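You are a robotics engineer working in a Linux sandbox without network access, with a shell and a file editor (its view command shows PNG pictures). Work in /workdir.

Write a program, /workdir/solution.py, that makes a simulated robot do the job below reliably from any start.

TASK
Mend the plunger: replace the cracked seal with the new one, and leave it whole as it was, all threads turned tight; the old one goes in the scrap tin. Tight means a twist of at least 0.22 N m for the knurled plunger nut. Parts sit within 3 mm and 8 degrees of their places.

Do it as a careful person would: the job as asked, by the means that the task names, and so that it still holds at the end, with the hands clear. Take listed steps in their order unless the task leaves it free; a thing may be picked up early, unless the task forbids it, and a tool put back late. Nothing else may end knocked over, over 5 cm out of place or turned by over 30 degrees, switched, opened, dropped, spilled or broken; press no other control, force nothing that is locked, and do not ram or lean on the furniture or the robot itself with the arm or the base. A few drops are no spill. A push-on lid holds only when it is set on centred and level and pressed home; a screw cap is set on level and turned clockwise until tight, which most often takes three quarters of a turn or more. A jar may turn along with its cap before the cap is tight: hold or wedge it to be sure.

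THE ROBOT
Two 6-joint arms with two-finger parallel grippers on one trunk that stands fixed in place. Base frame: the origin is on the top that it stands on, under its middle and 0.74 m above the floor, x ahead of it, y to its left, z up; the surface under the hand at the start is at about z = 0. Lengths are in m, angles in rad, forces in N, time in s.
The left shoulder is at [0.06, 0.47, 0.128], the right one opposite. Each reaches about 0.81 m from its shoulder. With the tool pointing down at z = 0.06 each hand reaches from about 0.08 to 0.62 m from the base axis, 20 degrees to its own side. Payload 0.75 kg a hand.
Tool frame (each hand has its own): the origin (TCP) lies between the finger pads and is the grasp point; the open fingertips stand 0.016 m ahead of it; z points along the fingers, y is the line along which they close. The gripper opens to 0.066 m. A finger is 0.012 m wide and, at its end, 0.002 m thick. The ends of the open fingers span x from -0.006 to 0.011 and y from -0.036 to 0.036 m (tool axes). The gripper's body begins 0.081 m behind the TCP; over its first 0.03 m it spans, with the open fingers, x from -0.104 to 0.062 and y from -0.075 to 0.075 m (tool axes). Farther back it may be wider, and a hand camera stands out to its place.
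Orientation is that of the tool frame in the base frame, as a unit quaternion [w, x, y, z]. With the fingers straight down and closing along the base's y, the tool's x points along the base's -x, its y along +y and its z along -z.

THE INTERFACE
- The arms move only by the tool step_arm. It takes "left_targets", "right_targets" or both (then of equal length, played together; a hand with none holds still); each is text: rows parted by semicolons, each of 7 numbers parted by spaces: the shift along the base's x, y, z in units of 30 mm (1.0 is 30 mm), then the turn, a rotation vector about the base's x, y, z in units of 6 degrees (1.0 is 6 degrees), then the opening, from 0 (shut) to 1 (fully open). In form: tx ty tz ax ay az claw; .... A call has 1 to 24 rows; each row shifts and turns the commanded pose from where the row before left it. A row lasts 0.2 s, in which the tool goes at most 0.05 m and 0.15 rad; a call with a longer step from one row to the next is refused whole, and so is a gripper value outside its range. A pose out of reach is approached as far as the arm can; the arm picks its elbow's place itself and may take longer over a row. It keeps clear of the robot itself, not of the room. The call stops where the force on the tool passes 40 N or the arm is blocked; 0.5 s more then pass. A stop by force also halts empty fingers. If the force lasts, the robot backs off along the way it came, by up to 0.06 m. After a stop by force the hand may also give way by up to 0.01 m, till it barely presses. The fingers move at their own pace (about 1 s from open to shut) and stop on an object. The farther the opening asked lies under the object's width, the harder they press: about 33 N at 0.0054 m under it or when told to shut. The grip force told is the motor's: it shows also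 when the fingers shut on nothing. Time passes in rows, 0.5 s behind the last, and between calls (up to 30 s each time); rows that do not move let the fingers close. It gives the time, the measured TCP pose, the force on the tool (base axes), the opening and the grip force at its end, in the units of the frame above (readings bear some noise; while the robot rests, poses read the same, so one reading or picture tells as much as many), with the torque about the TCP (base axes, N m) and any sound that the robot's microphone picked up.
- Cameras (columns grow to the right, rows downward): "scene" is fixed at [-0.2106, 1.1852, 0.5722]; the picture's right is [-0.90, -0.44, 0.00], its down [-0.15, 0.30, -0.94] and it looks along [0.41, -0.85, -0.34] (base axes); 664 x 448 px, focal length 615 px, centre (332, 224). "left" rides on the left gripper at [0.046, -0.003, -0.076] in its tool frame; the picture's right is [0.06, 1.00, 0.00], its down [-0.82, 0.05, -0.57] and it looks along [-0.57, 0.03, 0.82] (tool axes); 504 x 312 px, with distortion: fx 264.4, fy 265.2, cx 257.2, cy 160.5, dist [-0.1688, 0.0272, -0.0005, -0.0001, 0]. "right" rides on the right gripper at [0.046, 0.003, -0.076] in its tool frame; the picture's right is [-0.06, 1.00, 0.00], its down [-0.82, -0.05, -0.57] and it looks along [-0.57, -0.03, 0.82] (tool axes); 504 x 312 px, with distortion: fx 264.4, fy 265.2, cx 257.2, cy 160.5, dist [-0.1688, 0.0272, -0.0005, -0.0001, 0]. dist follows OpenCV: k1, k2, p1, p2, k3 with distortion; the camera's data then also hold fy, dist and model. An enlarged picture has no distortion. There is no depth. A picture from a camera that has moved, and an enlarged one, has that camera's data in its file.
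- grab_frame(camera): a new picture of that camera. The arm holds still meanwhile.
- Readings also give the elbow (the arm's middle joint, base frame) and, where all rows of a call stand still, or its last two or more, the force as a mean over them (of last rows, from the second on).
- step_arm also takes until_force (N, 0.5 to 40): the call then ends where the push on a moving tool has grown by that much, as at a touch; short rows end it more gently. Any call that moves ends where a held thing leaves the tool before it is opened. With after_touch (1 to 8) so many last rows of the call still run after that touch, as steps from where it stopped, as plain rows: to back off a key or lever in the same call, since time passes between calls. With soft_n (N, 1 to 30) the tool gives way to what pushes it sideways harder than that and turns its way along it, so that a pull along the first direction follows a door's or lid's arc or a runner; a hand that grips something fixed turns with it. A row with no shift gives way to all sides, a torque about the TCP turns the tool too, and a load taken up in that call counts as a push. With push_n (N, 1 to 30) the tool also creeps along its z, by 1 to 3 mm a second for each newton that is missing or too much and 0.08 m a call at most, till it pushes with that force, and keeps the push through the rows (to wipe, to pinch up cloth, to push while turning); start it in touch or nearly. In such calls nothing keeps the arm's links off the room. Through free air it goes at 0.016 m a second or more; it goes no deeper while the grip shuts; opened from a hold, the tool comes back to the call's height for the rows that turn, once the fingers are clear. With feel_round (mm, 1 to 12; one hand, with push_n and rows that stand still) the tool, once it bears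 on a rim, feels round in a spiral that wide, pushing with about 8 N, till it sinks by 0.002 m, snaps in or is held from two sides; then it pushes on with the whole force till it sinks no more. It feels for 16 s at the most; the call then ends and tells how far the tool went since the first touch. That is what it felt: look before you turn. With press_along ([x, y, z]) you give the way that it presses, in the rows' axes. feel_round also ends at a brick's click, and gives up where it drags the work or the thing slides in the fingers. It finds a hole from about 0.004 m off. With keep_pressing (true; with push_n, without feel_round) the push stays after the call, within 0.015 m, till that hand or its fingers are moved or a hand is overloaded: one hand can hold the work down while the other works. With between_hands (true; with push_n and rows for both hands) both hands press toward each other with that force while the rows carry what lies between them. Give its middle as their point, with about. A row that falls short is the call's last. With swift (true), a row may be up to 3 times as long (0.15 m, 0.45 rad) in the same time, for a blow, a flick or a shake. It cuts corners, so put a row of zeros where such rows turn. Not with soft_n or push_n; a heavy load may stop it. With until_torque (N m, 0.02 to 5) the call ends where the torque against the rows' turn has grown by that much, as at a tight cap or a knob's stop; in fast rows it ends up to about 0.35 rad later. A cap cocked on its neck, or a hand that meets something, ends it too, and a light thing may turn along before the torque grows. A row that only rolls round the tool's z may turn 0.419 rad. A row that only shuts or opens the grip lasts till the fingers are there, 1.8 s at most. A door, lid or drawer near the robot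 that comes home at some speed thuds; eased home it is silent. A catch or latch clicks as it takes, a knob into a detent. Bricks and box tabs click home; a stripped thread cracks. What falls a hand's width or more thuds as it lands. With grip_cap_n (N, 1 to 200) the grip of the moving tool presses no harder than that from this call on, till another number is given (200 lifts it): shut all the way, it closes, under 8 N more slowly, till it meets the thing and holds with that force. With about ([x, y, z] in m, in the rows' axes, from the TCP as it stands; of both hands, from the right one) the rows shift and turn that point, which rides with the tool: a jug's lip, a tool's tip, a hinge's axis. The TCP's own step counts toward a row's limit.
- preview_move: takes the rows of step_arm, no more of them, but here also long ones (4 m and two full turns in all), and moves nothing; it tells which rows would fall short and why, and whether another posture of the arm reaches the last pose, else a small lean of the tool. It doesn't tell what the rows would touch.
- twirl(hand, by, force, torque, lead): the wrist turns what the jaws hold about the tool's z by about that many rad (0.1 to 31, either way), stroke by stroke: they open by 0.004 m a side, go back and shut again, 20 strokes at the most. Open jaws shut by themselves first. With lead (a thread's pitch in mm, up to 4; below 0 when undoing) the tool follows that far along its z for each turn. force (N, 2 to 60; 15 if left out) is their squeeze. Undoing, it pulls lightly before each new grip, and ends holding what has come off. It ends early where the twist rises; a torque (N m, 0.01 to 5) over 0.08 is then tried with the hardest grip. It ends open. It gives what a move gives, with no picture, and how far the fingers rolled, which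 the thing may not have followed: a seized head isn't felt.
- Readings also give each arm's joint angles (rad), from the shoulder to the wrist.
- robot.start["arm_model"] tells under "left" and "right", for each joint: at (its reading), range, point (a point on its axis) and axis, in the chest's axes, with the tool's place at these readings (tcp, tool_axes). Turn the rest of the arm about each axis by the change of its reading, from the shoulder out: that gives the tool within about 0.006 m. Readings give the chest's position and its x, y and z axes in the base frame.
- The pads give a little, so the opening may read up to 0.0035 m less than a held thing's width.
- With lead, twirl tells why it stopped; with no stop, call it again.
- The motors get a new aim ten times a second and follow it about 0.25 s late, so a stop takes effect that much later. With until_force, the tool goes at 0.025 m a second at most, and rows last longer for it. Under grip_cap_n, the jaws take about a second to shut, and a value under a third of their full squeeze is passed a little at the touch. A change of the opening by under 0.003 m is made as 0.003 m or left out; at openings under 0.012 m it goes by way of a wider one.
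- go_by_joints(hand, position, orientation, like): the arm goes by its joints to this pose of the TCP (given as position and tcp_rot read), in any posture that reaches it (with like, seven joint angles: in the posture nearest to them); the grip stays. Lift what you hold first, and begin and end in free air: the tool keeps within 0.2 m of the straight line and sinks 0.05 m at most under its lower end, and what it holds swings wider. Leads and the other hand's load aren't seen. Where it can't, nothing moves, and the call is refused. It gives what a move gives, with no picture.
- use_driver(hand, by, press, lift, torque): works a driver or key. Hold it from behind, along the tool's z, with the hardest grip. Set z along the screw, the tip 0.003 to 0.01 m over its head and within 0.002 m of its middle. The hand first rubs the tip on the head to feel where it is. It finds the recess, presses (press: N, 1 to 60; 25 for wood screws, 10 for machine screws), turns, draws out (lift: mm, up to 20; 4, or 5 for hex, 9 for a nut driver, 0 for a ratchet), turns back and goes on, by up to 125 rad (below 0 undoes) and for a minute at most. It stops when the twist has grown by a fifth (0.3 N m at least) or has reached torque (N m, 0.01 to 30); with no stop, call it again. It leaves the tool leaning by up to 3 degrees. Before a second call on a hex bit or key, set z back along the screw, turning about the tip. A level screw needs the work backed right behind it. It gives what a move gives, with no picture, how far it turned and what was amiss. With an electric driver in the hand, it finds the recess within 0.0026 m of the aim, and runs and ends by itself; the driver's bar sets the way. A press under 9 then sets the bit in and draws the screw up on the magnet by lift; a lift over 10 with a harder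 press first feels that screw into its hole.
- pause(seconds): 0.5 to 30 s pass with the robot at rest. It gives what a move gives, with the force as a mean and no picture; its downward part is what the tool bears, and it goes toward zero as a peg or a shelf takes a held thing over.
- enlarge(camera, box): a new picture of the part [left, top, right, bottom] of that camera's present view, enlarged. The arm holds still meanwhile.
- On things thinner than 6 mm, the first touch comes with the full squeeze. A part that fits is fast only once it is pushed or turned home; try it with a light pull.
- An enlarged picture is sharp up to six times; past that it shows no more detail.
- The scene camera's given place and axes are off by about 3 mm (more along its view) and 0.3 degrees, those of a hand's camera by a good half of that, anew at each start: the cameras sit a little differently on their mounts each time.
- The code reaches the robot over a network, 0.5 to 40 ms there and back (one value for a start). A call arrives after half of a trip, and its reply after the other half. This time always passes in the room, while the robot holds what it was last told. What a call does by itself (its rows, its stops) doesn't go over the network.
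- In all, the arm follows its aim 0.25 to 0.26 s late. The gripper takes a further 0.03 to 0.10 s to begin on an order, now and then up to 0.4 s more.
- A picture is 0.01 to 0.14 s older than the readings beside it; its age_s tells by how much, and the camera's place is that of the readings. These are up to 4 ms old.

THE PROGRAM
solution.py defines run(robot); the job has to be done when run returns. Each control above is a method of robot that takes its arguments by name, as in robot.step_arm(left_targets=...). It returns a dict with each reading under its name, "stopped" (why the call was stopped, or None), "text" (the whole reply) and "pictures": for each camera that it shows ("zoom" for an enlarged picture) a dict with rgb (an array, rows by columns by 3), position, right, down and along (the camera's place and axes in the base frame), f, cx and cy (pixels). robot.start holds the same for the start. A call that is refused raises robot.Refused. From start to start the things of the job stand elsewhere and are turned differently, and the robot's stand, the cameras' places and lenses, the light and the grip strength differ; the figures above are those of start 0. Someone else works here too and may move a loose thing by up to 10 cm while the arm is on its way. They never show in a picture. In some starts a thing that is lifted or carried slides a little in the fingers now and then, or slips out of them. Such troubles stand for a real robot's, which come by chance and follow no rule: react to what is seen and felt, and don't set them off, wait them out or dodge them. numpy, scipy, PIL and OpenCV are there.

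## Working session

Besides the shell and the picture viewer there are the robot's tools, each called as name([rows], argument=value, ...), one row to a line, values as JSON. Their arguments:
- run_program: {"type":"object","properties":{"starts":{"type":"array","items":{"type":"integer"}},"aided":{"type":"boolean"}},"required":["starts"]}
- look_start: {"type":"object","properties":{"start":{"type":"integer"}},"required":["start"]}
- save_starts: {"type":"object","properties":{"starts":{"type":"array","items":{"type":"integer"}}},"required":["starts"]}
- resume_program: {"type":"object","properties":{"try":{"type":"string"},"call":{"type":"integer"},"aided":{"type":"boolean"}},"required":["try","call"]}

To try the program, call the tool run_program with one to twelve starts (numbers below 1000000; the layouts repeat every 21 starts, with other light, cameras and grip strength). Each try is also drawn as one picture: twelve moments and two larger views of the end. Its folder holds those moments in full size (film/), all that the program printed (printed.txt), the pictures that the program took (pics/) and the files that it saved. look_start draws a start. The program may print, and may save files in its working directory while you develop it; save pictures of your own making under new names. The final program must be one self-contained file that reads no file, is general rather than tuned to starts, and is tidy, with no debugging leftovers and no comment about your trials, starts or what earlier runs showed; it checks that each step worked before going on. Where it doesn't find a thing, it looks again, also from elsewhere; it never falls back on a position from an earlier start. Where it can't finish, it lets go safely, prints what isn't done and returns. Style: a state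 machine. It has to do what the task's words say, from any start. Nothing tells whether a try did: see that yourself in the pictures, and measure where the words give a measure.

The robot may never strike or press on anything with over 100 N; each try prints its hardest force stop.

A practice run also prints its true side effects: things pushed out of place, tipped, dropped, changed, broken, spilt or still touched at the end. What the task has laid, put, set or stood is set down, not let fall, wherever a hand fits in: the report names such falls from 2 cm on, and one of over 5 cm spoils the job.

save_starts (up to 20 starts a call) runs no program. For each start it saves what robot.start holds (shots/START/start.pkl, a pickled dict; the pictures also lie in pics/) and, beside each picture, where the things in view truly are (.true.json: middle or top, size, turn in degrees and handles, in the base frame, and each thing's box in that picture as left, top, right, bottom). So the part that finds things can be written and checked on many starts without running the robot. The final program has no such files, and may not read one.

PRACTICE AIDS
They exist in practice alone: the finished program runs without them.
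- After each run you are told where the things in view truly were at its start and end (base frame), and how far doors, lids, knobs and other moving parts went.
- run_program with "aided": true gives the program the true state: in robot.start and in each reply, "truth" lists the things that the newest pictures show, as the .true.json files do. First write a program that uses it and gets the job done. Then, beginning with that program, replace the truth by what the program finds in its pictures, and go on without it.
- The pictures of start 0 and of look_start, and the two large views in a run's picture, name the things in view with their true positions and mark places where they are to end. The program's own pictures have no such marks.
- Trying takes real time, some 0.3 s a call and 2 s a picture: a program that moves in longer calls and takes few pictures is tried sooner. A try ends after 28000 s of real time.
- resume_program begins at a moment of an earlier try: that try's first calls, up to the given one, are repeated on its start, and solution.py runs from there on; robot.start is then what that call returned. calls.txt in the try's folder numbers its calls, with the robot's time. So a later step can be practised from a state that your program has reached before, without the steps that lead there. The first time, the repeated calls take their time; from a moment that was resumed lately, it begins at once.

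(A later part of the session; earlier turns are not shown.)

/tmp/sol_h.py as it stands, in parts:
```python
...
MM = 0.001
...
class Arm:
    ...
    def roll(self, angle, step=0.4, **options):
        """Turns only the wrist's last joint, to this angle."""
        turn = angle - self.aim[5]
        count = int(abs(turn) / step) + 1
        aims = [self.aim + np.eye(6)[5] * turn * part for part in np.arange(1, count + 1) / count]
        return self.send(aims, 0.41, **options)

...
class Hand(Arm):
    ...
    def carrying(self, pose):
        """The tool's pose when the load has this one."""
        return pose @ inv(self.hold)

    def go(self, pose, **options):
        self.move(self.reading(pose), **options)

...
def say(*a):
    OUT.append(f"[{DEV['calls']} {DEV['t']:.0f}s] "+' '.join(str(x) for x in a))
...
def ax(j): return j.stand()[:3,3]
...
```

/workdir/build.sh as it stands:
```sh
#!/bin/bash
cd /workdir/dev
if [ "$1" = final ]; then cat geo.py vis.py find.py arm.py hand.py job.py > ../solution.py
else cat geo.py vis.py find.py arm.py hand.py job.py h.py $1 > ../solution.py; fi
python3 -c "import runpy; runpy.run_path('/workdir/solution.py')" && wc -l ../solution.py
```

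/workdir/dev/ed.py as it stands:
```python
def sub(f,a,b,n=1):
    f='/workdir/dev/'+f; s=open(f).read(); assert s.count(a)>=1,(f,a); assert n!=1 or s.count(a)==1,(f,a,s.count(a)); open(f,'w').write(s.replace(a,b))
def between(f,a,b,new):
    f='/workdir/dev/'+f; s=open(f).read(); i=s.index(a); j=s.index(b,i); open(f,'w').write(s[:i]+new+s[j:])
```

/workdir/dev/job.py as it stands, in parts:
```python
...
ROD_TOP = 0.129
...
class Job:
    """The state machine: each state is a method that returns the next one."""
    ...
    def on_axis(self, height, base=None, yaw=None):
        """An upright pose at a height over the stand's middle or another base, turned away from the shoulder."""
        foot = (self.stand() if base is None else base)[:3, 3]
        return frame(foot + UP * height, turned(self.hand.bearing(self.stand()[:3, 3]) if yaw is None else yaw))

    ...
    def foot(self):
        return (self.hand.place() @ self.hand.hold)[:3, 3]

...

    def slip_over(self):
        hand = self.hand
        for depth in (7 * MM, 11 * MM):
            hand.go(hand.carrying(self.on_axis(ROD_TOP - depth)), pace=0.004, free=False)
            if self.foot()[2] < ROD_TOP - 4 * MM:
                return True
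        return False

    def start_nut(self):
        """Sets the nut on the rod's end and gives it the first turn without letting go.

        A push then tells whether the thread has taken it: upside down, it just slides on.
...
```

```bash
cd /workdir && tail -n 40 dev/exp13.py dev/exp14.py; for r in 049 050 051 052; do echo == $r; tail -n 25 runs/${r}_start278115/printed.txt | cut -c1-200; done
```

```text
==> dev/exp13.py <==

def experiment(job,state):
    h=job.hand
    job.hover(); job.line_up()
    def at(height): return h.carrying(job.on_axis(height,yaw=h.yaw()))
    def spin(angle,about):
        turn=angle-h.aim[5]; count=int(abs(turn)/0.14)+1; start=h.forward(h.aim)[0]; aims=[]
        for part in np.arange(1,count+1)/count:
            aim=h.aim+np.eye(6)[5]*turn*part; pose=h.forward(aim)[0]
            aims.append(h.solve(frame(apply(start,about)-apply(pose,about))@pose,aim))
        return h.send(aims,until_torque=0.15)
    for mode in (0,1,0,1):
        h.roll(SWING); job.sight(job.look()); job.reach_for(at(ROD_TOP+3*MM),0.5*MM)
        h.go(at(NUT_FREE-3*MM),pace=0.004,free=False)
        about=h.hold[:3,3].copy()*mode
        out=[np.array(h.reply['left_contact_force'])]
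        for a in list(np.linspace(SWING,-SWING,7)[1:])+list(np.linspace(-SWING,SWING,7)[1:]):
            r=spin(a,about); out.append(np.array(r['left_contact_force']))
            if r['stopped']: print('stop',r['stopped'][:70])
        print(mode,(h.hold[:3,3]*1000).round(1),[round(float(np.hypot(*f[:2]))) for f in out],[round(float(f[2])) for f in out])
        h.go(at(ROD_TOP+0.012),pace=0.01,free=False); h.face_ahead(); job.sight(job.look())

==> dev/exp14.py <==

def experiment(job,state):
    real=Job.slip_over; n=[0]
    def fake(j):
        if j.part.name!='upper seal': return real(j)
        n[0]+=1
        if n[0]>=6: raise Cap()
        return False
    Job.slip_over=fake
    job.run(state)
== 049
[[0.3834, 0.1201, 0.1461], [-5.9, 5.9, 12.2], 0.0486]
plunger stand [0.381, 0.123, 0.065] 0 -97.0
seal [0.381, 0.122, 0.064] 0 -95.0
seal [0.382, 0.122, 0.135] 1 -97.0
cracked seal [0.205, -0.006, 0.008] 0 -123.0
== 050
[0.3834, 0.1201, 0.1461]
1.4 [0.3828, 0.1205, 0.141] [1.5, -1.4, 7.0] 0.0486 None
-1.4 [0.3822, 0.12, 0.1366] [-0.7, 0.3, 4.7] 0.0486 None
-1.4 [0.3817, 0.1198, 0.1346] [-6.8, 8.2, -1.7] 0.0486 None
1.4 [0.3831, 0.1203, 0.1338] [4.8, -4.1, 6.8] 0.0486 None
[('seal', [0.381, 0.122, 0.064], 0), ('seal', [0.382, 0.122, 0.123], 2), ('cracked seal', [0.205, -0.006, 0.008], 0)]
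== 051
[0.385, 0.1193, 0.1475]
1.4 [0.387, 0.1205, 0.1473] [1.5, 1.8, 16.7] 0.0486 None
-1.4 [0.3855, 0.1179, 0.1474] [3.0, -2.1, 15.9] 0.0486 None
-1.4 [0.3831, 0.1169, 0.1474] [-7.6, 6.6, 11.8] 0.0486 None
1.4 [0.386, 0.1176, 0.1475] [8.5, -8.2, 22.7] 0.0486 None
[('seal', [0.381, 0.122, 0.064], 0), ('seal', [0.385, 0.119, 0.137], 2), ('cracked seal', [0.205, -0.006, 0.008], 0)]
== 052
CAPPED
cpu 33 looks 52
```

```bash
cd /workdir && grep -l "slip_over False" runs/*/out.txt | tail -30; grep -h "slip_over" runs/03[5-7]*/out.txt | awk '{print $4}' | sort | uniq -c; grep "slip_over False" runs/03[0-7]*/out.txt | cut -c1-170 | tail -30
```

```text
runs/013_start13/out.txt
runs/013_start3/out.txt
runs/013_start4/out.txt
runs/013_start5/out.txt
runs/013_start9/out.txt
runs/015_start3/out.txt
runs/020_start9/out.txt
runs/021_start12/out.txt
runs/022_start114/out.txt
runs/022_start116/out.txt
runs/022_start118/out.txt
runs/022_start124/out.txt
runs/023_start127/out.txt
runs/023_start131/out.txt
runs/023_start133/out.txt
runs/023_start138/out.txt
runs/023_start140/out.txt
runs/023_start144/out.txt
runs/024_start140/out.txt
runs/024_start186/out.txt
runs/027_start398570/out.txt
runs/028_start1/out.txt
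runs/028_start13/out.txt
runs/028_start4/out.txt
runs/029_start2/out.txt
runs/030_start11/out.txt
runs/030_start3/out.txt
runs/037_start5/out.txt
runs/039_start403899/out.txt
runs/039_start625713/out.txt
      1 False
     28 True
runs/030_start11/out.txt:[331 408s]    slip_over False [ -0.1   0.  129.1] [  2.2  35.8  13.9  -4.  -15.2  -0.3]
runs/030_start3/out.txt:[172 229s]    slip_over False [  1.5  -1.9 127.3] [ -3.6  27.8  21.3   6.3 -11.3  -5.4]
runs/030_start3/out.txt:[342 414s]    slip_over False [ -0.5   0.2 128.9] [-2.5 43.6  1.9  4.3 -0.1 -0. ]
runs/030_start3/out.txt:[359 427s]    slip_over False [  1.   -1.4 128.9] [-3.2 35.5 12.9 -3.8 -4.8  0.4]
runs/030_start3/out.txt:[371 436s]    slip_over False [ -0.8  -1.1 128.2] [ -5.   32.7  17.5   4.  -18.9  -6. ]
runs/037_start5/out.txt:[243 340s]    slip_over False [  3.   -3.1 126.6] [-1.6 26.1 22.7  3.9 -5.3  1. ]
```

```bash
cd /workdir && cp dev/job.py keep/job_038.py && python3 - <<'E'
import sys; sys.path.insert(0,'dev')
from ed import sub
sub('dev/job.py','''    def slip_over(self):
        hand = self.hand
        for depth in (7 * MM, 11 * MM):
            hand.go(hand.carrying(self.on_axis(ROD_TOP - depth)), pace=0.004, free=False)
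            if self.foot()[2] < ROD_TOP - 4 * MM:
                return True
        return False
''','''    def slip_over(self):
        """Presses the load over the rod's end, and twists it to and fro where it catches there."""
        hand = self.hand
        for depth in (7 * MM, 11 * MM):
            hand.go(hand.carrying(self.on_axis(ROD_TOP - depth)), pace=0.004, free=False)
            for angle in hand.aim[5] + np.array([0.25, -0.25, 0]):
                if self.foot()[2] < ROD_TOP - 4 * MM:
                    return True
                hand.roll(angle)
        return self.foot()[2] < ROD_TOP - 4 * MM
''')
E
cat > dev/exp15.py <<'E'

_slip=Job.slip_over
def slip_(j):
    say('   PRESS',j.hand.load.name,(j.foot()-ax(j))*1000); c=DEV['calls']; r=_slip(j); say('   PRESSED',j.hand.load.name,r,'calls',DEV['calls']-c,(j.foot()-ax(j))*1000); return r
Job.slip_over=slip_
E
./build.sh exp15.py; cat /tmp/sum.py | head -30
```

```text
1933 ../solution.py
import sys,glob,re
for d in sorted(glob.glob('/workdir/runs/'+sys.argv[1]+'*')):
    L=open(d+'/out.txt').read().split('\n'); s=[]
    for l in L:
        m=re.match(r'\[(\d+) (\d+)s\] ([A-Z_]+) ?(.*)',l)
        if m:
            k=m[3]; a={'UNDO_NUT':'U','LIFT_OFF':'L','PUT_ASIDE':'P','FETCH':'F','THREAD_ON':'T','TIGHTEN':'TI','PUT_IN_TIN':'TIN','RECOVER':'R','SEARCH':'S','FINISH':'END','SURVEY':''}.get(k)
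            if a is not None: s.append(a+(m[4][:1] if a in'PFTS' and a else '').replace('n','N' if 'nut' in m[4] else 'n')+(f'@{m[1]}' if a in('S','R') else ''))
            elif k=='DROP': s.append('<drop>')
            elif k=='SETBACK' and 'no longer' not in l: s.append('<'+re.sub(r'stopped in row \d+ \(\w+ hand\): ','',m[4][9:])[:34]+'>')
    print(d.split('/')[-1],' '.join(s))Traceback (most recent call last):
  File "<stdin>", line 3, in <module>
  File "/workdir/dev/ed.py", line 2, in sub
    f='/workdir/dev/'+f; s=open(f).read(); assert s.count(a)>=1,(f,a); assert n!=1 or s.count(a)==1,(f,a,s.count(a)); open(f,'w').write(s.replace(a,b))
                           ~~~~^^^
FileNotFoundError: [Errno 2] No such file or directory: '/workdir/dev/dev/job.py'
```

run_program(starts=[278115,3,11,5,13,4,140,403899,625713,2,1,9], aided=true)

```text
start 278115: the program ran to its end; ended at 473 s after 412 calls; force stops 0; side effects: none; picture: runs/053_start278115/film.png
truly, at the start (base frame, m): plunger stand middle [0.381, 0.123, 0.065], turned -97.0 degrees; seal middle [0.367, 0.441, 0.017], turned -112.0 degrees; brass spacer middle [0.381, 0.123, 0.073], turned -97.0 degrees; seal middle [0.381, 0.123, 0.094], turned -97.0 degrees; brass follower middle [0.381, 0.123, 0.102], turned -97.0 degrees; knurled plunger nut middle [0.381, 0.123, 0.123], turned -97.0 degrees; cracked seal middle [0.381, 0.123, 0.064], turned -97.0 degrees; scrap tin top [0.353, -0.104, 0.004], turned -84.0 degrees; scrap tin middle [0.353, -0.104, 0.018], turned -84.0 degrees; plunger parts board middle [0.333, 0.39, 0.008], turned -90.0 degrees; plunger leaflet middle [0.617, 0.125, 0.133], turned -89.0 degrees
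truly, at the end (base frame, m): plunger stand middle [0.381, 0.123, 0.065], turned -97.0 degrees; seal middle [0.381, 0.122, 0.064], turned -97.0 degrees; brass spacer middle [0.381, 0.122, 0.073], turned -98.0 degrees; seal middle [0.381, 0.122, 0.094], turned -126.0 degrees; brass follower middle [0.381, 0.123, 0.102], turned -115.0 degrees; knurled plunger nut middle [0.381, 0.123, 0.123], turned -84.0 degrees; cracked seal middle [0.354, -0.105, 0.012], turned -69.0 degrees; scrap tin top [0.353, -0.104, 0.004], turned -84.0 degrees; plunger parts board middle [0.333, 0.39, 0.008], turned -90.0 degrees; brown shorts middle [0.311, -0.482, 0.032], its own corners (two of the hem, then the upper outer ends) [[0.268, -0.443, 0.001], [0.288, -0.55, 0.001], [0.316, -0.561, 0.023], [0.225, -0.45, 0.001]], the middle of its top edge [0.325, -0.562, 0.051], 21% lying open; scrap tin middle [0.353, -0.104, 0.018], turned -84.0 degrees
Done: the new seal is in, the nut is tight and the cracked seal lies in the tin.
cpu 31 looks 69

start 3: the program ran to its end; ended at 475 s after 410 calls; force stops 0; side effects: none; picture: runs/053_start3/film.png
truly, at the start (base frame, m): plunger stand middle [0.403, 0.125, 0.065], turned -84.0 degrees; seal middle [0.389, 0.424, 0.017], turned 136.0 degrees; brass spacer middle [0.403, 0.125, 0.073], turned -84.0 degrees; seal middle [0.403, 0.125, 0.094], turned -84.0 degrees; brass follower middle [0.403, 0.125, 0.102], turned -84.0 degrees; knurled plunger nut middle [0.403, 0.125, 0.123], turned -84.0 degrees; cracked seal middle [0.403, 0.125, 0.064], turned -84.0 degrees; scrap tin top [0.355, -0.09, 0.004], turned -96.0 degrees; scrap tin middle [0.355, -0.09, 0.018], turned -96.0 degrees; plunger parts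 board middle [0.333, 0.39, 0.008], turned -90.0 degrees; plunger leaflet middle [0.615, 0.129, 0.133], turned -91.0 degrees
truly, at the end (base frame, m): plunger stand middle [0.403, 0.125, 0.065], turned -85.0 degrees; seal middle [0.402, 0.125, 0.064], turned 157.0 degrees; brass spacer middle [0.403, 0.125, 0.073], turned -101.0 degrees; seal middle [0.402, 0.125, 0.094], turned -87.0 degrees; brass follower middle [0.403, 0.125, 0.102], turned -103.0 degrees; knurled plunger nut middle [0.403, 0.125, 0.123], turned -44.0 degrees; cracked seal middle [0.356, -0.092, 0.012], turned -58.0 degrees; scrap tin top [0.355, -0.09, 0.004], turned -96.0 degrees; plunger parts board middle [0.333, 0.39, 0.008], turned -90.0 degrees; brown shorts middle [0.311, -0.482, 0.032], its own corners (two of the hem, then the upper outer ends) [[0.268, -0.443, 0.001], [0.288, -0.55, 0.001], [0.316, -0.561, 0.023], [0.225, -0.45, 0.001]], the middle of its top edge [0.325, -0.562, 0.051], 21% lying open; scrap tin middle [0.355, -0.09, 0.018], turned -96.0 degrees
Done: the new seal is in, the nut is tight and the cracked seal lies in the tin.
cpu 34 looks 69

start 11: the program ran to its end; ended at 545 s after 474 calls; force stops 0; side effects: none; picture: runs/053_start11/film.png
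truly, at the start (base frame, m): plunger stand middle [0.389, 0.151, 0.065], turned -128.0 degrees; seal middle [0.337, 0.481, 0.017], turned -147.0 degrees; brass spacer middle [0.389, 0.151, 0.073], turned -128.0 degrees; seal middle [0.389, 0.151, 0.094], turned -128.0 degrees; brass follower middle [0.389, 0.151, 0.102], turned -128.0 degrees; knurled plunger nut middle [0.389, 0.151, 0.123], turned -128.0 degrees; cracked seal middle [0.389, 0.151, 0.064], turned -128.0 degrees; scrap tin top [0.384, -0.037, 0.004], turned -95.0 degrees; scrap tin middle [0.384, -0.037, 0.018], turned -95.0 degrees; plunger parts board middle [0.333, 0.44, 0.008], turned -90.0 degrees; plunger leaflet middle [0.619, 0.168, 0.133], turned -90.0 degrees
truly, at the end (base frame, m): plunger stand middle [0.389, 0.151, 0.065], turned -128.0 degrees; seal middle [0.389, 0.151, 0.064], turned -120.0 degrees; brass spacer middle [0.389, 0.151, 0.073], turned -144.0 degrees; seal middle [0.389, 0.151, 0.094], turned -144.0 degrees; brass follower middle [0.389, 0.151, 0.102], turned -150.0 degrees; knurled plunger nut middle [0.389, 0.151, 0.123], turned 64.0 degrees; cracked seal middle [0.384, -0.037, 0.012], turned -100.0 degrees; scrap tin top [0.384, -0.037, 0.004], turned -95.0 degrees; plunger parts board middle [0.333, 0.44, 0.008], turned -90.0 degrees; brown shorts middle [0.311, -0.432, 0.032], its own corners (two of the hem, then the upper outer ends) [[0.268, -0.393, 0.001], [0.288, -0.5, 0.001], [0.316, -0.511, 0.023], [0.225, -0.4, 0.001]], the middle of its top edge [0.324, -0.512, 0.051], 21% lying open; scrap tin middle [0.384, -0.037, 0.018], turned -95.0 degrees; plunger leaflet middle [0.619, 0.168, 0.133], turned -90.0 degrees
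Done: the new seal is in, the nut is tight and the cracked seal lies in the tin.
cpu 33 looks 75

start 5: the program ran to its end; ended at 530 s after 452 calls; force stops 0; side effects: none; picture: runs/053_start5/film.png
truly, at the start (base frame, m): plunger stand middle [0.363, 0.096, 0.065], turned -91.0 degrees; seal middle [0.361, 0.354, 0.017], turned 66.0 degrees; brass spacer middle [0.363, 0.096, 0.073], turned -91.0 degrees; seal middle [0.363, 0.096, 0.094], turned -91.0 degrees; brass follower middle [0.363, 0.096, 0.102], turned -91.0 degrees; knurled plunger nut middle [0.363, 0.096, 0.123], turned -91.0 degrees; cracked seal middle [0.363, 0.096, 0.064], turned -91.0 degrees; scrap tin top [0.424, -0.073, 0.004], turned -80.0 degrees; scrap tin middle [0.424, -0.073, 0.018], turned -80.0 degrees; plunger parts board middle [0.329, 0.398, 0.008], turned -90.0 degrees; plunger leaflet middle [0.619, 0.146, 0.133], turned -91.0 degrees
truly, at the end (base frame, m): plunger stand middle [0.36, 0.097, 0.065], turned -92.0 degrees; seal middle [0.36, 0.097, 0.064], turned 79.0 degrees; brass spacer middle [0.361, 0.097, 0.073], turned -109.0 degrees; seal middle [0.361, 0.096, 0.094], turned -102.0 degrees; brass follower middle [0.361, 0.096, 0.102], turned -95.0 degrees; knurled plunger nut middle [0.36, 0.097, 0.123], turned -51.0 degrees; cracked seal middle [0.424, -0.074, 0.012], turned -67.0 degrees; scrap tin top [0.424, -0.073, 0.004], turned -80.0 degrees; plunger parts board middle [0.329, 0.398, 0.008], turned -90.0 degrees; brown shorts middle [0.311, -0.482, 0.032], its own corners (two of the hem, then the upper outer ends) [[0.268, -0.443, 0.001], [0.288, -0.55, 0.001], [0.316, -0.561, 0.023], [0.225, -0.45, 0.001]], the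 middle of its top edge [0.324, -0.562, 0.051], 21% lying open; scrap tin middle [0.424, -0.073, 0.018], turned -80.0 degrees; plunger leaflet middle [0.619, 0.146, 0.133], turned -91.0 degrees
Setback in put_aside: stopped in row 1 (left hand): the held thing left the tool; the commanded pose is now the measured one
Done: the new seal is in, the nut is tight and the cracked seal lies in the tin.
cpu 38 looks 72

start 13: the program ran to its end; ended at 554 s after 481 calls; force stops 0; side effects: none; picture: runs/053_start13/film.png
truly, at the start (base frame, m): plunger stand middle [0.38, 0.04, 0.065], turned -76.0 degrees; seal middle [0.31, 0.233, 0.017], turned 32.0 degrees; brass spacer middle [0.38, 0.04, 0.073], turned -76.0 degrees; seal middle [0.38, 0.04, 0.094], turned -76.0 degrees; brass follower middle [0.38, 0.04, 0.102], turned -76.0 degrees; knurled plunger nut middle [0.38, 0.04, 0.123], turned -76.0 degrees; cracked seal middle [0.38, 0.04, 0.064], turned -76.0 degrees; scrap tin top [0.398, -0.151, 0.004], turned -95.0 degrees; scrap tin middle [0.398, -0.151, 0.018], turned -95.0 degrees; plunger parts board middle [0.333, 0.34, 0.008], turned -90.0 degrees; plunger leaflet middle [0.612, 0.082, 0.133], turned -90.0 degrees
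truly, at the end (base frame, m): plunger stand middle [0.38, 0.04, 0.065], turned -76.0 degrees; seal middle [0.38, 0.04, 0.064], turned 52.0 degrees; brass spacer middle [0.38, 0.04, 0.073], turned -92.0 degrees; seal middle [0.38, 0.04, 0.094], turned -95.0 degrees; brass follower middle [0.38, 0.04, 0.102], turned -72.0 degrees; knurled plunger nut middle [0.38, 0.04, 0.123], turned 67.0 degrees; cracked seal middle [0.4, -0.148, 0.012], turned -140.0 degrees; scrap tin top [0.398, -0.151, 0.004], turned -95.0 degrees; plunger parts board middle [0.333, 0.34, 0.008], turned -90.0 degrees; brown shorts middle [0.311, -0.532, 0.032], its own corners (two of the hem, then the upper outer ends) [[0.268, -0.493, 0.001], [0.288, -0.6, 0.001], [0.316, -0.611, 0.023], [0.225, -0.5, 0.001]], the middle of its top edge [0.324, -0.612, 0.051], 21% lying open; scrap tin middle [0.398, -0.151, 0.018], turned -95.0 degrees; filter bowl middle [0.321, 0.435, -0.162], turned -90.0 degrees
Done: the new seal is in, the nut is tight and the cracked seal lies in the tin.
cpu 47 looks 78

start 4: the program ran to its end; ended at 509 s after 461 calls; force stops 0; side effects: none; picture: runs/053_start4/film.png
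truly, at the start (base frame, m): plunger stand middle [0.397, 0.109, 0.065], turned -98.0 degrees; seal middle [0.394, 0.371, 0.017], turned 90.0 degrees; brass spacer middle [0.397, 0.109, 0.073], turned -98.0 degrees; seal middle [0.397, 0.109, 0.094], turned -98.0 degrees; brass follower middle [0.397, 0.109, 0.102], turned -98.0 degrees; knurled plunger nut middle [0.397, 0.109, 0.123], turned -98.0 degrees; cracked seal middle [0.397, 0.109, 0.064], turned -98.0 degrees; scrap tin top [0.341, -0.084, 0.004], turned -71.0 degrees; scrap tin middle [0.341, -0.084, 0.018], turned -71.0 degrees; plunger parts board middle [0.325, 0.382, 0.008], turned -93.0 degrees; plunger leaflet middle [0.61, 0.114, 0.133], turned -91.0 degrees
truly, at the end (base frame, m): plunger stand middle [0.396, 0.109, 0.065], turned -98.0 degrees; seal middle [0.396, 0.109, 0.064], turned 105.0 degrees; brass spacer middle [0.396, 0.109, 0.073], turned -124.0 degrees; seal middle [0.396, 0.109, 0.094], turned -114.0 degrees; brass follower middle [0.396, 0.109, 0.102], turned -112.0 degrees; knurled plunger nut middle [0.396, 0.109, 0.123], turned -59.0 degrees; cracked seal middle [0.343, -0.084, 0.012], turned -80.0 degrees; scrap tin top [0.341, -0.084, 0.004], turned -71.0 degrees; plunger parts board middle [0.325, 0.382, 0.008], turned -93.0 degrees; brown shorts middle [0.311, -0.482, 0.032], its own corners (two of the hem, then the upper outer ends) [[0.268, -0.443, 0.001], [0.288, -0.55, 0.001], [0.316, -0.561, 0.023], [0.225, -0.45, 0.001]], the middle of its top edge [0.324, -0.562, 0.051], 21% lying open; scrap tin middle [0.341, -0.084, 0.018], turned -71.0 degrees
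Done: the new seal is in, the nut is tight and the cracked seal lies in the tin.
cpu 31 looks 70

start 140: the program ran to its end; ended at 537 s after 462 calls; force stops 0; side effects: none; picture: runs/053_start140/film.png
truly, at the start (base frame, m): plunger stand middle [0.383, 0.099, 0.065], turned -71.0 degrees; seal middle [0.406, 0.372, 0.017], turned 20.0 degrees; brass spacer middle [0.383, 0.099, 0.073], turned -71.0 degrees; seal middle [0.383, 0.099, 0.094], turned -71.0 degrees; brass follower middle [0.383, 0.099, 0.102], turned -71.0 degrees; knurled plunger nut middle [0.383, 0.099, 0.123], turned -71.0 degrees; cracked seal middle [0.383, 0.099, 0.064], turned -71.0 degrees; scrap tin top [0.4, -0.089, 0.004], turned -108.0 degrees; scrap tin middle [0.4, -0.089, 0.018], turned -108.0 degrees; plunger leaflet middle [0.613, 0.12, 0.133], turned -90.0 degrees; plunger parts board middle [0.335, 0.397, 0.008], turned -90.0 degrees
truly, at the end (base frame, m): plunger stand middle [0.382, 0.099, 0.065], turned -71.0 degrees; seal middle [0.383, 0.099, 0.064], turned 45.0 degrees; brass spacer middle [0.383, 0.099, 0.073], turned -92.0 degrees; seal middle [0.383, 0.099, 0.094], turned -76.0 degrees; brass follower middle [0.382, 0.099, 0.102], turned -63.0 degrees; knurled plunger nut middle [0.382, 0.099, 0.123], turned 132.0 degrees; cracked seal middle [0.404, -0.092, 0.012], turned -44.0 degrees; scrap tin top [0.4, -0.089, 0.004], turned -108.0 degrees; plunger parts board middle [0.335, 0.397, 0.008], turned -90.0 degrees; brown shorts middle [0.311, -0.482, 0.032], its own corners (two of the hem, then the upper outer ends) [[0.268, -0.443, 0.001], [0.288, -0.55, 0.001], [0.316, -0.561, 0.023], [0.225, -0.45, 0.001]], the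 middle of its top edge [0.325, -0.562, 0.051], 21% lying open; scrap tin middle [0.4, -0.089, 0.018], turned -108.0 degrees
Setback in lift_off: stopped in row 6 (left hand): the held thing left the tool; the commanded pose is now the measured one
Setback in thread_on: stopped in row 7 (left hand): the held thing left the tool; the commanded pose is now the measured one
Done: the new seal is in, the nut is tight and the cracked seal lies in the tin.
cpu 38 looks 76

start 403899: the program ran to its end; ended at 518 s after 424 calls; force stops 0; side effects: none; picture: runs/053_start403899/film.png
truly, at the start (base frame, m): plunger stand middle [0.428, 0.156, 0.065], turned -92.0 degrees; seal middle [0.386, 0.415, 0.017], turned -111.0 degrees; brass spacer middle [0.428, 0.156, 0.073], turned -92.0 degrees; seal middle [0.428, 0.156, 0.094], turned -92.0 degrees; brass follower middle [0.428, 0.156, 0.102], turned -92.0 degrees; knurled plunger nut middle [0.428, 0.156, 0.123], turned -92.0 degrees; cracked seal middle [0.428, 0.156, 0.064], turned -92.0 degrees; scrap tin top [0.361, -0.076, 0.004], turned -115.0 degrees; scrap tin middle [0.361, -0.076, 0.018], turned -115.0 degrees; plunger parts board middle [0.329, 0.399, 0.008], turned -93.0 degrees; plunger leaflet middle [0.613, 0.12, 0.133], turned -90.0 degrees
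truly, at the end (base frame, m): plunger stand middle [0.425, 0.155, 0.065], turned -94.0 degrees; seal middle [0.426, 0.154, 0.064], turned -84.0 degrees; brass spacer middle [0.425, 0.155, 0.073], turned -91.0 degrees; seal middle [0.425, 0.155, 0.094], turned -112.0 degrees; brass follower middle [0.425, 0.155, 0.102], turned -105.0 degrees; knurled plunger nut middle [0.425, 0.155, 0.123], turned 91.0 degrees; cracked seal middle [0.363, -0.078, 0.012], turned -73.0 degrees; scrap tin top [0.361, -0.076, 0.004], turned -115.0 degrees; plunger parts board middle [0.329, 0.399, 0.008], turned -93.0 degrees; brown shorts middle [0.311, -0.482, 0.032], its own corners (two of the hem, then the upper outer ends) [[0.268, -0.443, 0.001], [0.288, -0.55, 0.001], [0.316, -0.561, 0.023], [0.225, -0.45, 0.001]], the middle of its top edge [0.325, -0.562, 0.051], 21% lying open; scrap tin middle [0.361, -0.076, 0.018], turned -115.0 degrees
Setback in fetch: stopped in row 3 (left hand): the held thing left the tool; the commanded pose is now the measured one
Done: the new seal is in, the nut is tight and the cracked seal lies in the tin.
cpu 36 looks 75

start 625713: the program ran to its end; ended at 534 s after 459 calls; force stops 5, the hardest at 40 N; side effects: none; picture: runs/053_start625713/film.png
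truly, at the start (base frame, m): plunger stand middle [0.394, 0.06, 0.065], turned -102.0 degrees; seal middle [0.384, 0.421, 0.017], turned 71.0 degrees; brass spacer middle [0.394, 0.06, 0.073], turned -102.0 degrees; seal middle [0.394, 0.06, 0.094], turned -102.0 degrees; brass follower middle [0.394, 0.06, 0.102], turned -102.0 degrees; knurled plunger nut middle [0.394, 0.06, 0.123], turned -102.0 degrees; cracked seal middle [0.394, 0.06, 0.064], turned -102.0 degrees; scrap tin top [0.329, -0.133, 0.004], turned -69.0 degrees; scrap tin middle [0.329, -0.133, 0.018], turned -69.0 degrees; plunger parts board middle [0.328, 0.341, 0.008], turned -91.0 degrees; plunger leaflet middle [0.621, 0.075, 0.133], turned -90.0 degrees
truly, at the end (base frame, m): plunger stand middle [0.393, 0.06, 0.065], turned -103.0 degrees; seal middle [0.393, 0.061, 0.064], turned 87.0 degrees; brass spacer middle [0.393, 0.06, 0.073], turned -118.0 degrees; seal middle [0.393, 0.061, 0.094], turned -118.0 degrees; brass follower middle [0.393, 0.061, 0.102], turned -102.0 degrees; knurled plunger nut middle [0.393, 0.06, 0.123], turned -61.0 degrees; cracked seal middle [0.331, -0.135, 0.012], turned -154.0 degrees; scrap tin top [0.329, -0.133, 0.004], turned -69.0 degrees; plunger parts board middle [0.328, 0.341, 0.008], turned -91.0 degrees; brown shorts middle [0.311, -0.532, 0.032], its own corners (two of the hem, then the upper outer ends) [[0.268, -0.493, 0.001], [0.288, -0.6, 0.001], [0.316, -0.611, 0.023], [0.225, -0.5, 0.001]], the middle of its top edge [0.324, -0.612, 0.051], 21% lying open; scrap tin middle [0.329, -0.133, 0.018], turned -69.0 degrees
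Setback in thread_on: stopped in row 2 (left hand): the force on the tool passed its limit at 40 N (the readings are from after the stop); the commanded pose is now the measured one
Setback in recover: stopped in row 3 (left hand): the force on the tool passed its limit at 40 N (the readings are from after the stop); the commanded pose is now the measured one
Setback in recover: stopped in row 2 (left hand): the force on the tool passed its limit at 40 N (the readings are from after the stop); the commanded pose is now the measured one
Setback in recover: stopped in row 2 (left hand): the force on the tool passed its limit at 40 N (the readings are from after the stop); the commanded pose is now the measured one
Done: the new seal is in, the nut is tight and the cracked seal lies in the tin.
cpu 37 looks 76

start 2: the program ran to its end; ended at 533 s after 470 calls; force stops 0; side effects: none; picture: runs/053_start2/film.png
truly, at the start (base frame, m): plunger stand middle [0.388, 0.065, 0.065], turned -118.0 degrees; seal middle [0.438, 0.37, 0.017], turned 121.0 degrees; brass spacer middle [0.388, 0.065, 0.073], turned -118.0 degrees; seal middle [0.388, 0.065, 0.094], turned -118.0 degrees; brass follower middle [0.388, 0.065, 0.102], turned -118.0 degrees; knurled plunger nut middle [0.388, 0.065, 0.123], turned -118.0 degrees; cracked seal middle [0.388, 0.065, 0.064], turned -118.0 degrees; scrap tin top [0.362, -0.118, 0.004], turned -85.0 degrees; scrap tin middle [0.362, -0.118, 0.018], turned -85.0 degrees; plunger parts board middle [0.333, 0.34, 0.008], turned -90.0 degrees; plunger leaflet middle [0.619, 0.074, 0.133], turned -89.0 degrees
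truly, at the end (base frame, m): plunger stand middle [0.388, 0.065, 0.065], turned -118.0 degrees; seal middle [0.388, 0.064, 0.064], turned 144.0 degrees; brass spacer middle [0.388, 0.065, 0.073], turned -135.0 degrees; seal middle [0.388, 0.065, 0.094], turned -178.0 degrees; brass follower middle [0.388, 0.065, 0.102], turned -127.0 degrees; knurled plunger nut middle [0.388, 0.065, 0.123], turned 66.0 degrees; cracked seal middle [0.364, -0.115, 0.012], turned -95.0 degrees; scrap tin top [0.362, -0.118, 0.004], turned -85.0 degrees; plunger parts board middle [0.333, 0.34, 0.008], turned -90.0 degrees; brown shorts middle [0.311, -0.532, 0.032], its own corners (two of the hem, then the upper outer ends) [[0.268, -0.493, 0.001], [0.288, -0.6, 0.001], [0.316, -0.611, 0.023], [0.225, -0.5, 0.001]], the middle of its top edge [0.325, -0.612, 0.051], 21% lying open; scrap tin middle [0.362, -0.118, 0.018], turned -85.0 degrees
Done: the new seal is in, the nut is tight and the cracked seal lies in the tin.
cpu 35 looks 77

start 1: the program ran to its end; ended at 494 s after 413 calls; force stops 0; side effects: none; picture: runs/053_start1/film.png
truly, at the start (base frame, m): plunger stand middle [0.377, 0.162, 0.065], turned -87.0 degrees; seal middle [0.329, 0.357, 0.017], turned 91.0 degrees; brass spacer middle [0.377, 0.162, 0.073], turned -87.0 degrees; seal middle [0.377, 0.162, 0.094], turned -87.0 degrees; brass follower middle [0.377, 0.162, 0.102], turned -87.0 degrees; knurled plunger nut middle [0.377, 0.162, 0.123], turned -87.0 degrees; cracked seal middle [0.377, 0.162, 0.064], turned -87.0 degrees; scrap tin top [0.353, -0.087, 0.004], turned -92.0 degrees; scrap tin middle [0.353, -0.087, 0.018], turned -92.0 degrees; plunger parts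 board middle [0.329, 0.4, 0.008], turned -93.0 degrees; plunger leaflet middle [0.613, 0.12, 0.133], turned -90.0 degrees
truly, at the end (base frame, m): plunger stand middle [0.377, 0.161, 0.065], turned -87.0 degrees; seal middle [0.376, 0.162, 0.064], turned 115.0 degrees; brass spacer middle [0.376, 0.162, 0.073], turned -104.0 degrees; seal middle [0.376, 0.162, 0.094], turned -105.0 degrees; brass follower middle [0.376, 0.161, 0.102], turned -105.0 degrees; knurled plunger nut middle [0.377, 0.161, 0.123], turned -56.0 degrees; cracked seal middle [0.354, -0.088, 0.012], turned -64.0 degrees; scrap tin top [0.353, -0.087, 0.004], turned -92.0 degrees; plunger parts board middle [0.329, 0.4, 0.008], turned -93.0 degrees; brown shorts middle [0.311, -0.482, 0.032], its own corners (two of the hem, then the upper outer ends) [[0.268, -0.443, 0.001], [0.288, -0.55, 0.001], [0.316, -0.561, 0.023], [0.225, -0.45, 0.001]], the middle of its top edge [0.325, -0.562, 0.051], 21% lying open; scrap tin middle [0.353, -0.087, 0.018], turned -92.0 degrees
Done: the new seal is in, the nut is tight and the cracked seal lies in the tin.
cpu 31 looks 68

start 9: the program ran to its end; ended at 494 s after 433 calls; force stops 0; side effects: none; picture: runs/053_start9/film.png
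truly, at the start (base frame, m): plunger stand middle [0.407, 0.142, 0.065], turned -100.0 degrees; seal middle [0.432, 0.482, 0.017], turned 159.0 degrees; brass spacer middle [0.407, 0.142, 0.073], turned -100.0 degrees; seal middle [0.407, 0.142, 0.094], turned -100.0 degrees; brass follower middle [0.407, 0.142, 0.102], turned -100.0 degrees; knurled plunger nut middle [0.407, 0.142, 0.123], turned -100.0 degrees; cracked seal middle [0.407, 0.142, 0.064], turned -100.0 degrees; scrap tin top [0.364, -0.084, 0.004], turned -85.0 degrees; scrap tin middle [0.364, -0.084, 0.018], turned -85.0 degrees; plunger parts board middle [0.33, 0.436, 0.008], turned -92.0 degrees; plunger leaflet middle [0.613, 0.12, 0.133], turned -90.0 degrees
truly, at the end (base frame, m): plunger stand middle [0.407, 0.142, 0.065], turned -100.0 degrees; seal middle [0.407, 0.141, 0.064], turned -173.0 degrees; brass spacer middle [0.407, 0.142, 0.073], turned -118.0 degrees; seal middle [0.407, 0.142, 0.094], turned -102.0 degrees; brass follower middle [0.407, 0.141, 0.102], turned -117.0 degrees; knurled plunger nut middle [0.407, 0.142, 0.123], turned -59.0 degrees; cracked seal middle [0.364, -0.083, 0.012], turned -76.0 degrees; scrap tin top [0.364, -0.084, 0.004], turned -85.0 degrees; plunger parts board middle [0.33, 0.436, 0.008], turned -92.0 degrees; brown shorts middle [0.311, -0.482, 0.032], its own corners (two of the hem, then the upper outer ends) [[0.268, -0.443, 0.001], [0.288, -0.55, 0.001], [0.316, -0.561, 0.023], [0.225, -0.45, 0.001]], the middle of its top edge [0.324, -0.562, 0.051], 21% lying open; scrap tin middle [0.364, -0.084, 0.018], turned -85.0 degrees
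Done: the new seal is in, the nut is tight and the cracked seal lies in the tin.
cpu 33 looks 69
```

```bash
cd /workdir && grep -h "PRESSED" runs/053*/out.txt | awk '{print $(NF-5), $(NF-4), $(NF-3)}' | head -0; grep -H "PRESSED" runs/053*/out.txt | grep -v "True calls 1" | cut -c1-150; grep -h PRESSED runs/053*/out.txt | wc -l; echo; grep -n "THREAD_ON nut" -A75 runs/053_start625713/out.txt | cut -c1-220
```

```text
runs/053_start1/out.txt:[190 249s]    PRESSED spacer True calls 2 [  1.3  -1.4 121.8]
runs/053_start11/out.txt:[238 301s]    PRESSED follower False calls 2 [ -1.8  -0.8 129.5]
runs/053_start11/out.txt:[250 310s]    PRESSED follower True calls 2 [  0.8  -2.7 121.9]
runs/053_start13/out.txt:[230 286s]    PRESSED spacer True calls 2 [ -0.3   1.5 116.9]
runs/053_start13/out.txt:[261 315s]    PRESSED upper seal True calls 2 [  0.2   0.6 119.1]
runs/053_start13/out.txt:[284 339s]    PRESSED follower True calls 2 [ -0.4  -0.5 121.9]
runs/053_start140/out.txt:[266 320s]    PRESSED follower True calls 2 [  1.   -1.  120.2]
runs/053_start2/out.txt:[170 227s]    PRESSED new seal True calls 2 [  0.3   0.3 122.4]
runs/053_start2/out.txt:[193 251s]    PRESSED spacer True calls 2 [  0.3   0.1 121.2]
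runs/053_start2/out.txt:[226 291s]    PRESSED upper seal False calls 2 [  2.1  -2.9 126.8]
runs/053_start2/out.txt:[237 300s]    PRESSED upper seal False calls 2 [  1.5  -2.8 128.8]
runs/053_start2/out.txt:[296 347s]    PRESSED follower True calls 2 [  1.8  -0.2 124.2]
runs/053_start278115/out.txt:[157 214s]    PRESSED new seal True calls 2 [  0.6  -0.  121.3]
runs/053_start278115/out.txt:[181 237s]    PRESSED spacer True calls 2 [ -0.5  -0.2 120.3]
runs/053_start278115/out.txt:[231 286s]    PRESSED follower True calls 2 [  1.   -1.7 123. ]
runs/053_start4/out.txt:[179 228s]    PRESSED new seal True calls 2 [  1.7  -0.8 122.2]
runs/053_start4/out.txt:[203 251s]    PRESSED spacer True calls 2 [  0.   -0.1 121.5]
runs/053_start4/out.txt:[270 311s]    PRESSED follower True calls 2 [  0.5  -0.4 119.3]
runs/053_start403899/out.txt:[168 231s]    PRESSED new seal True calls 2 [ -0.8   0.6 116.6]
runs/053_start403899/out.txt:[216 289s]    PRESSED spacer True calls 2 [ -1.2   0.7 121.7]
runs/053_start5/out.txt:[208 276s]    PRESSED spacer True calls 2 [  0.5  -0.4 120.2]
runs/053_start5/out.txt:[241 308s]    PRESSED upper seal True calls 2 [  0.1  -0.1 121.6]
runs/053_start625713/out.txt:[169 227s]    PRESSED new seal True calls 2 [  0.9  -0.  122.9]
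runs/053_start625713/out.txt:[199 255s]    PRESSED spacer True calls 2 [ -0.    0.1 121.8]
runs/053_start625713/out.txt:[239 297s]    PRESSED follower True calls 2 [ -0.1   0.2 118.5]
51

171:[254 311s] THREAD_ON nut
172-[256 314s]    hold True [ 1.9  0.1 17.1] p-2.5 s0.95/131 gap 0.0331
173-[256 314s]    sight True s0.86/397 [392.8  60.1] rise -0.4 [0.1 0.2 0. ] foot [ -0.8   2.  148.4]  stand[394, 61, 65] er nut[393, 63, 156]
174-[258 315s]    settle [-0.9  0.8  4.7] -> [-0.2  0.  -0.7] 1
175-[259 315s]    hold True [ 3.2  0.  16.9] p-3.6 s0.94/132 gap 0.0331
176-[259 315s]    sight True s0.89/388 [393.1  60.3] rise -0.9 [-0.2  0.1  0. ] foot [ -0.8   0.3 134.3]  stand[394, 61, 65] er nut[393, 61, 142]t2/151.0
177-[263 318s]    settle [ 0.8 -0.1 -0.3] -> [-0.4  0.2 -0.6] 4
178-[264 318s]    hold True [ 3.2  0.  16.8] p-3.7 s0.95/132 gap 0.0331
179-[264 318s]    sight True s0.91/392 [393.4  60.1] rise -0.7 [-0.3  0.   0. ] foot [  0.3  -0.3 134.9]  stand[394, 61, 65] er nut[394, 60, 143]t2/151.0
180-[265 321s]    roll 2.8 T -0.06 [393.4  60.7 149.8]
181-[266 321s]    hold True [ 3.2  0.1 17. ] p-4.0 s0.95/132 gap 0.0331
182-[266 321s]    sight True s0.85/345 [392.8  60.8] rise -0.6 [-0.3  0.4  0. ] foot [  1.5  -3.  133.1]  stand[394, 61, 65] er nut[395, 59, 141]t3/-49.0
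183-[270 324s]    settle [-0.6  1.5 -0.8] -> [0.1 0.2 0.3] 4
184-[272 326s]   !! ['stopped in row 7 (left hand): the force on the tool passed its limit at 40 N (the readings are from after the stop); the commanded pose is now the measured one']
185-[272 326s]    roll 1.43 T -0.03 [396.2  61.2 143.6]
186-[274 327s]    hold True [ 4.1  0.  16.6] p-3.8 s0.97/132 gap 0.0331
187-[274 327s]    sight True s0.85/383 [392.9  60.7] rise -0.5 [-0.2  0.8 -0. ] foot [  0.   -0.5 127.1]  stand[394, 61, 65] er nut[394, 61, 134]
188-[276 330s]    roll 2.8 T -0.04 [391.5  63.  145.4]
189-[276 330s]    start_nut False [  0.7  -0.4 128.6]
190-[277 331s]   !! ['stopped in row 2 (left hand): the force on the tool passed its limit at 40 N (the readings are from after the stop); the commanded pose is now the measured one']
191-[277 331s] SETBACK Setback('stopped in row 2 (left hand): the force on the tool passed its limit at 40 N (the readings are from after the stop); the commanded pose is now the measured one')
192-[277 331s] RECOVER nut
193-[279 333s]   !! ['stopped in row 3 (left hand): the force on the tool passed its limit at 40 N (the readings are from after the stop); the commanded pose is now the measured one']
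194-[279 333s] SETBACK Setback('stopped in row 3 (left hand): the force on the tool passed its limit at 40 N (the readings are from after the stop); the commanded pose is now the measured one')
195-[279 333s] RECOVER nut
196-[281 336s]   !! ['stopped in row 2 (left hand): the force on the tool passed its limit at 40 N (the readings are from after the stop); the commanded pose is now the measured one']
197-[281 336s] SETBACK Setback('stopped in row 2 (left hand): the force on the tool passed its limit at 40 N (the readings are from after the stop); the commanded pose is now the measured one')
198-[281 336s] RECOVER nut
199-[283 338s]   !! ['stopped in row 2 (left hand): the force on the tool passed its limit at 40 N (the readings are from after the stop); the commanded pose is now the measured one']
200-[283 338s] SETBACK Setback('stopped in row 2 (left hand): the force on the tool passed its limit at 40 N (the readings are from after the stop); the commanded pose is now the measured one')
201-[283 338s] RECOVER nut
202-[291 352s]    sight True s0.85/392 [392.3  60.4] rise -0.5 [0.  0.3 0. ]  stand[393, 61, 65]
203-[291 352s]    on_rod nut True [  0.3   0.1 128. ] s0.90/162
204-[291 352s] TIGHTEN nut
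205-[293 353s]    sight True s0.84/385 [392.4  60. ] rise -0.6 [0.2 0.2 0. ]  stand[393, 61, 65]
206-[296 356s]    sight True s0.84/441 [391.7  61.3] rise -0.8 [0.1 0.6 0. ]  stand[393, 61, 65]
207-[296 356s]    on_rod nut True [  0.4  -0.7 126.9] s0.95/148
208-[298 357s]    settle [-1.   2.1  5. ] -> [ 0.5 -0.5 -0.4] 1
209-[299 358s]    take nut [ 1.4  0.  14.4] p0 0.0324 33.0
210-[301 363s]    roll -2.79 T 0.05 [391.6  61.2 140.1]
211-[302 364s]    roll -2.79 T -0.09 [391.6  61.2 140.1]
212-[302 364s]    pull_tight False
213-[302 364s]    release nut [393.   60.3 125.6] t1/122 lead [ -0.3 -10.3  -4.2  -2.2   9.8   4.5]
214-[306 369s]    sight True s0.84/387 [392.   61.5] rise -0.3 [-0.2  0.6  0. ]  stand[393, 61, 65]
215-[306 369s]    on_rod nut True [  0.4  -0.5 125.3] s0.91/147
216-[311 373s]    settle [ 2.  -2.3 -1.6] -> [ 0.6  0.4 -1.2] 5
217-[312 374s]    take nut [ 0.6  0.  16. ] p1 0.0331 33.2
218-[314 379s]    roll -2.78 T 0.04 [391.9  60.9 140.6]
219-[315 379s]    roll -2.79 T 0.01 [391.9  60.9 140.6]
220-[315 379s]    pull_tight False
221-[315 379s]    release nut [392.5  60.4 124.5] t1/68 lead [ -1.2 -11.3   3.8  -1.9  -1.2   6.3]
222-[319 384s]    sight True s0.84/391 [392.1  61.2] rise -0.3 [-0.2  0.6  0. ]  stand[393, 61, 65]
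223-[319 384s]    on_rod nut True [  0.3  -0.7 123.8] s0.91/147
224-[323 388s]    settle [ 1.4 -1.3 -4.3] -> [ 0.1  0.3 -1.2] 4
225-[324 388s]    take nut [ 0.3  0.  14.9] p0 0.0331 33.3
226-[326 393s]    roll -2.79 T 0.04 [392.3  60.8 137.6]
227-[327 394s]    roll -2.79 T -0.02 [392.3  60.8 137.7]
228-[327 394s]    pull_tight False
229-[327 394s]    release nut [392.5  60.6 122.8] t0/76 lead [  2.2 -17.    5.8  -1.5  -4.2   9.9]
230-[331 399s]    sight True s0.86/404 [391.7  61.4] rise -0.2 [-0.2  0.6  0. ]  stand[393, 61, 65]
231-[331 399s]    on_rod nut True [  0.4  -0.9 122.3] s0.97/147
232-[333 400s]    settle [ 0.4  1.2 -3.8] -> [ 0.   0.3 -0.2] 2
233-[334 401s]    take nut [ 0.8  0.  13.2] p-0 0.0322 32.9
234-[336 406s]    roll -2.78 T 0.05 [391.8  60.8 133.6]
235-[337 406s]    roll -2.79 T 0.02 [391.9  60.8 133.6]
236-[337 406s]    pull_tight False
237-[337 406s]    release nut [392.6  60.4 120.4] t0/-128 lead [ 2.2 17.   8.6 -4.1 -7.2 10.9]
238-[341 411s]    sight True s0.83/403 [392.   60.9] rise -0.5 [0.  0.7 0. ]  stand[393, 61, 65]
239-[341 411s]    on_rod nut True [  0.4  -0.7 120.1] s0.85/147
240-[347 416s]    settle [-0.1  0.5  4. ] -> [ 0.3 -0.1 -0.4] 6
241-[348 417s]    take nut [ 0.2  0.  13.8] p-0 0.0331 32.6
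242-[350 422s]    roll -2.79 T 0.05 [392.6  60.4 132.4]
243-[351 422s]    roll -2.8 T 0.0 [392.6  60.4 132.4]
244-[351 422s]    pull_tight False
245-[351 422s]    release nut [392.8  60.3 118.5] t0/22 lead [ 1.2 18.  10.6 -2.1 -8.1  8.9]
246-[355 428s]    sight True s0.85/403 [392.1  61.2] rise -0.1 [-0.2  0.6  0. ]  stand[393, 61, 65]
```

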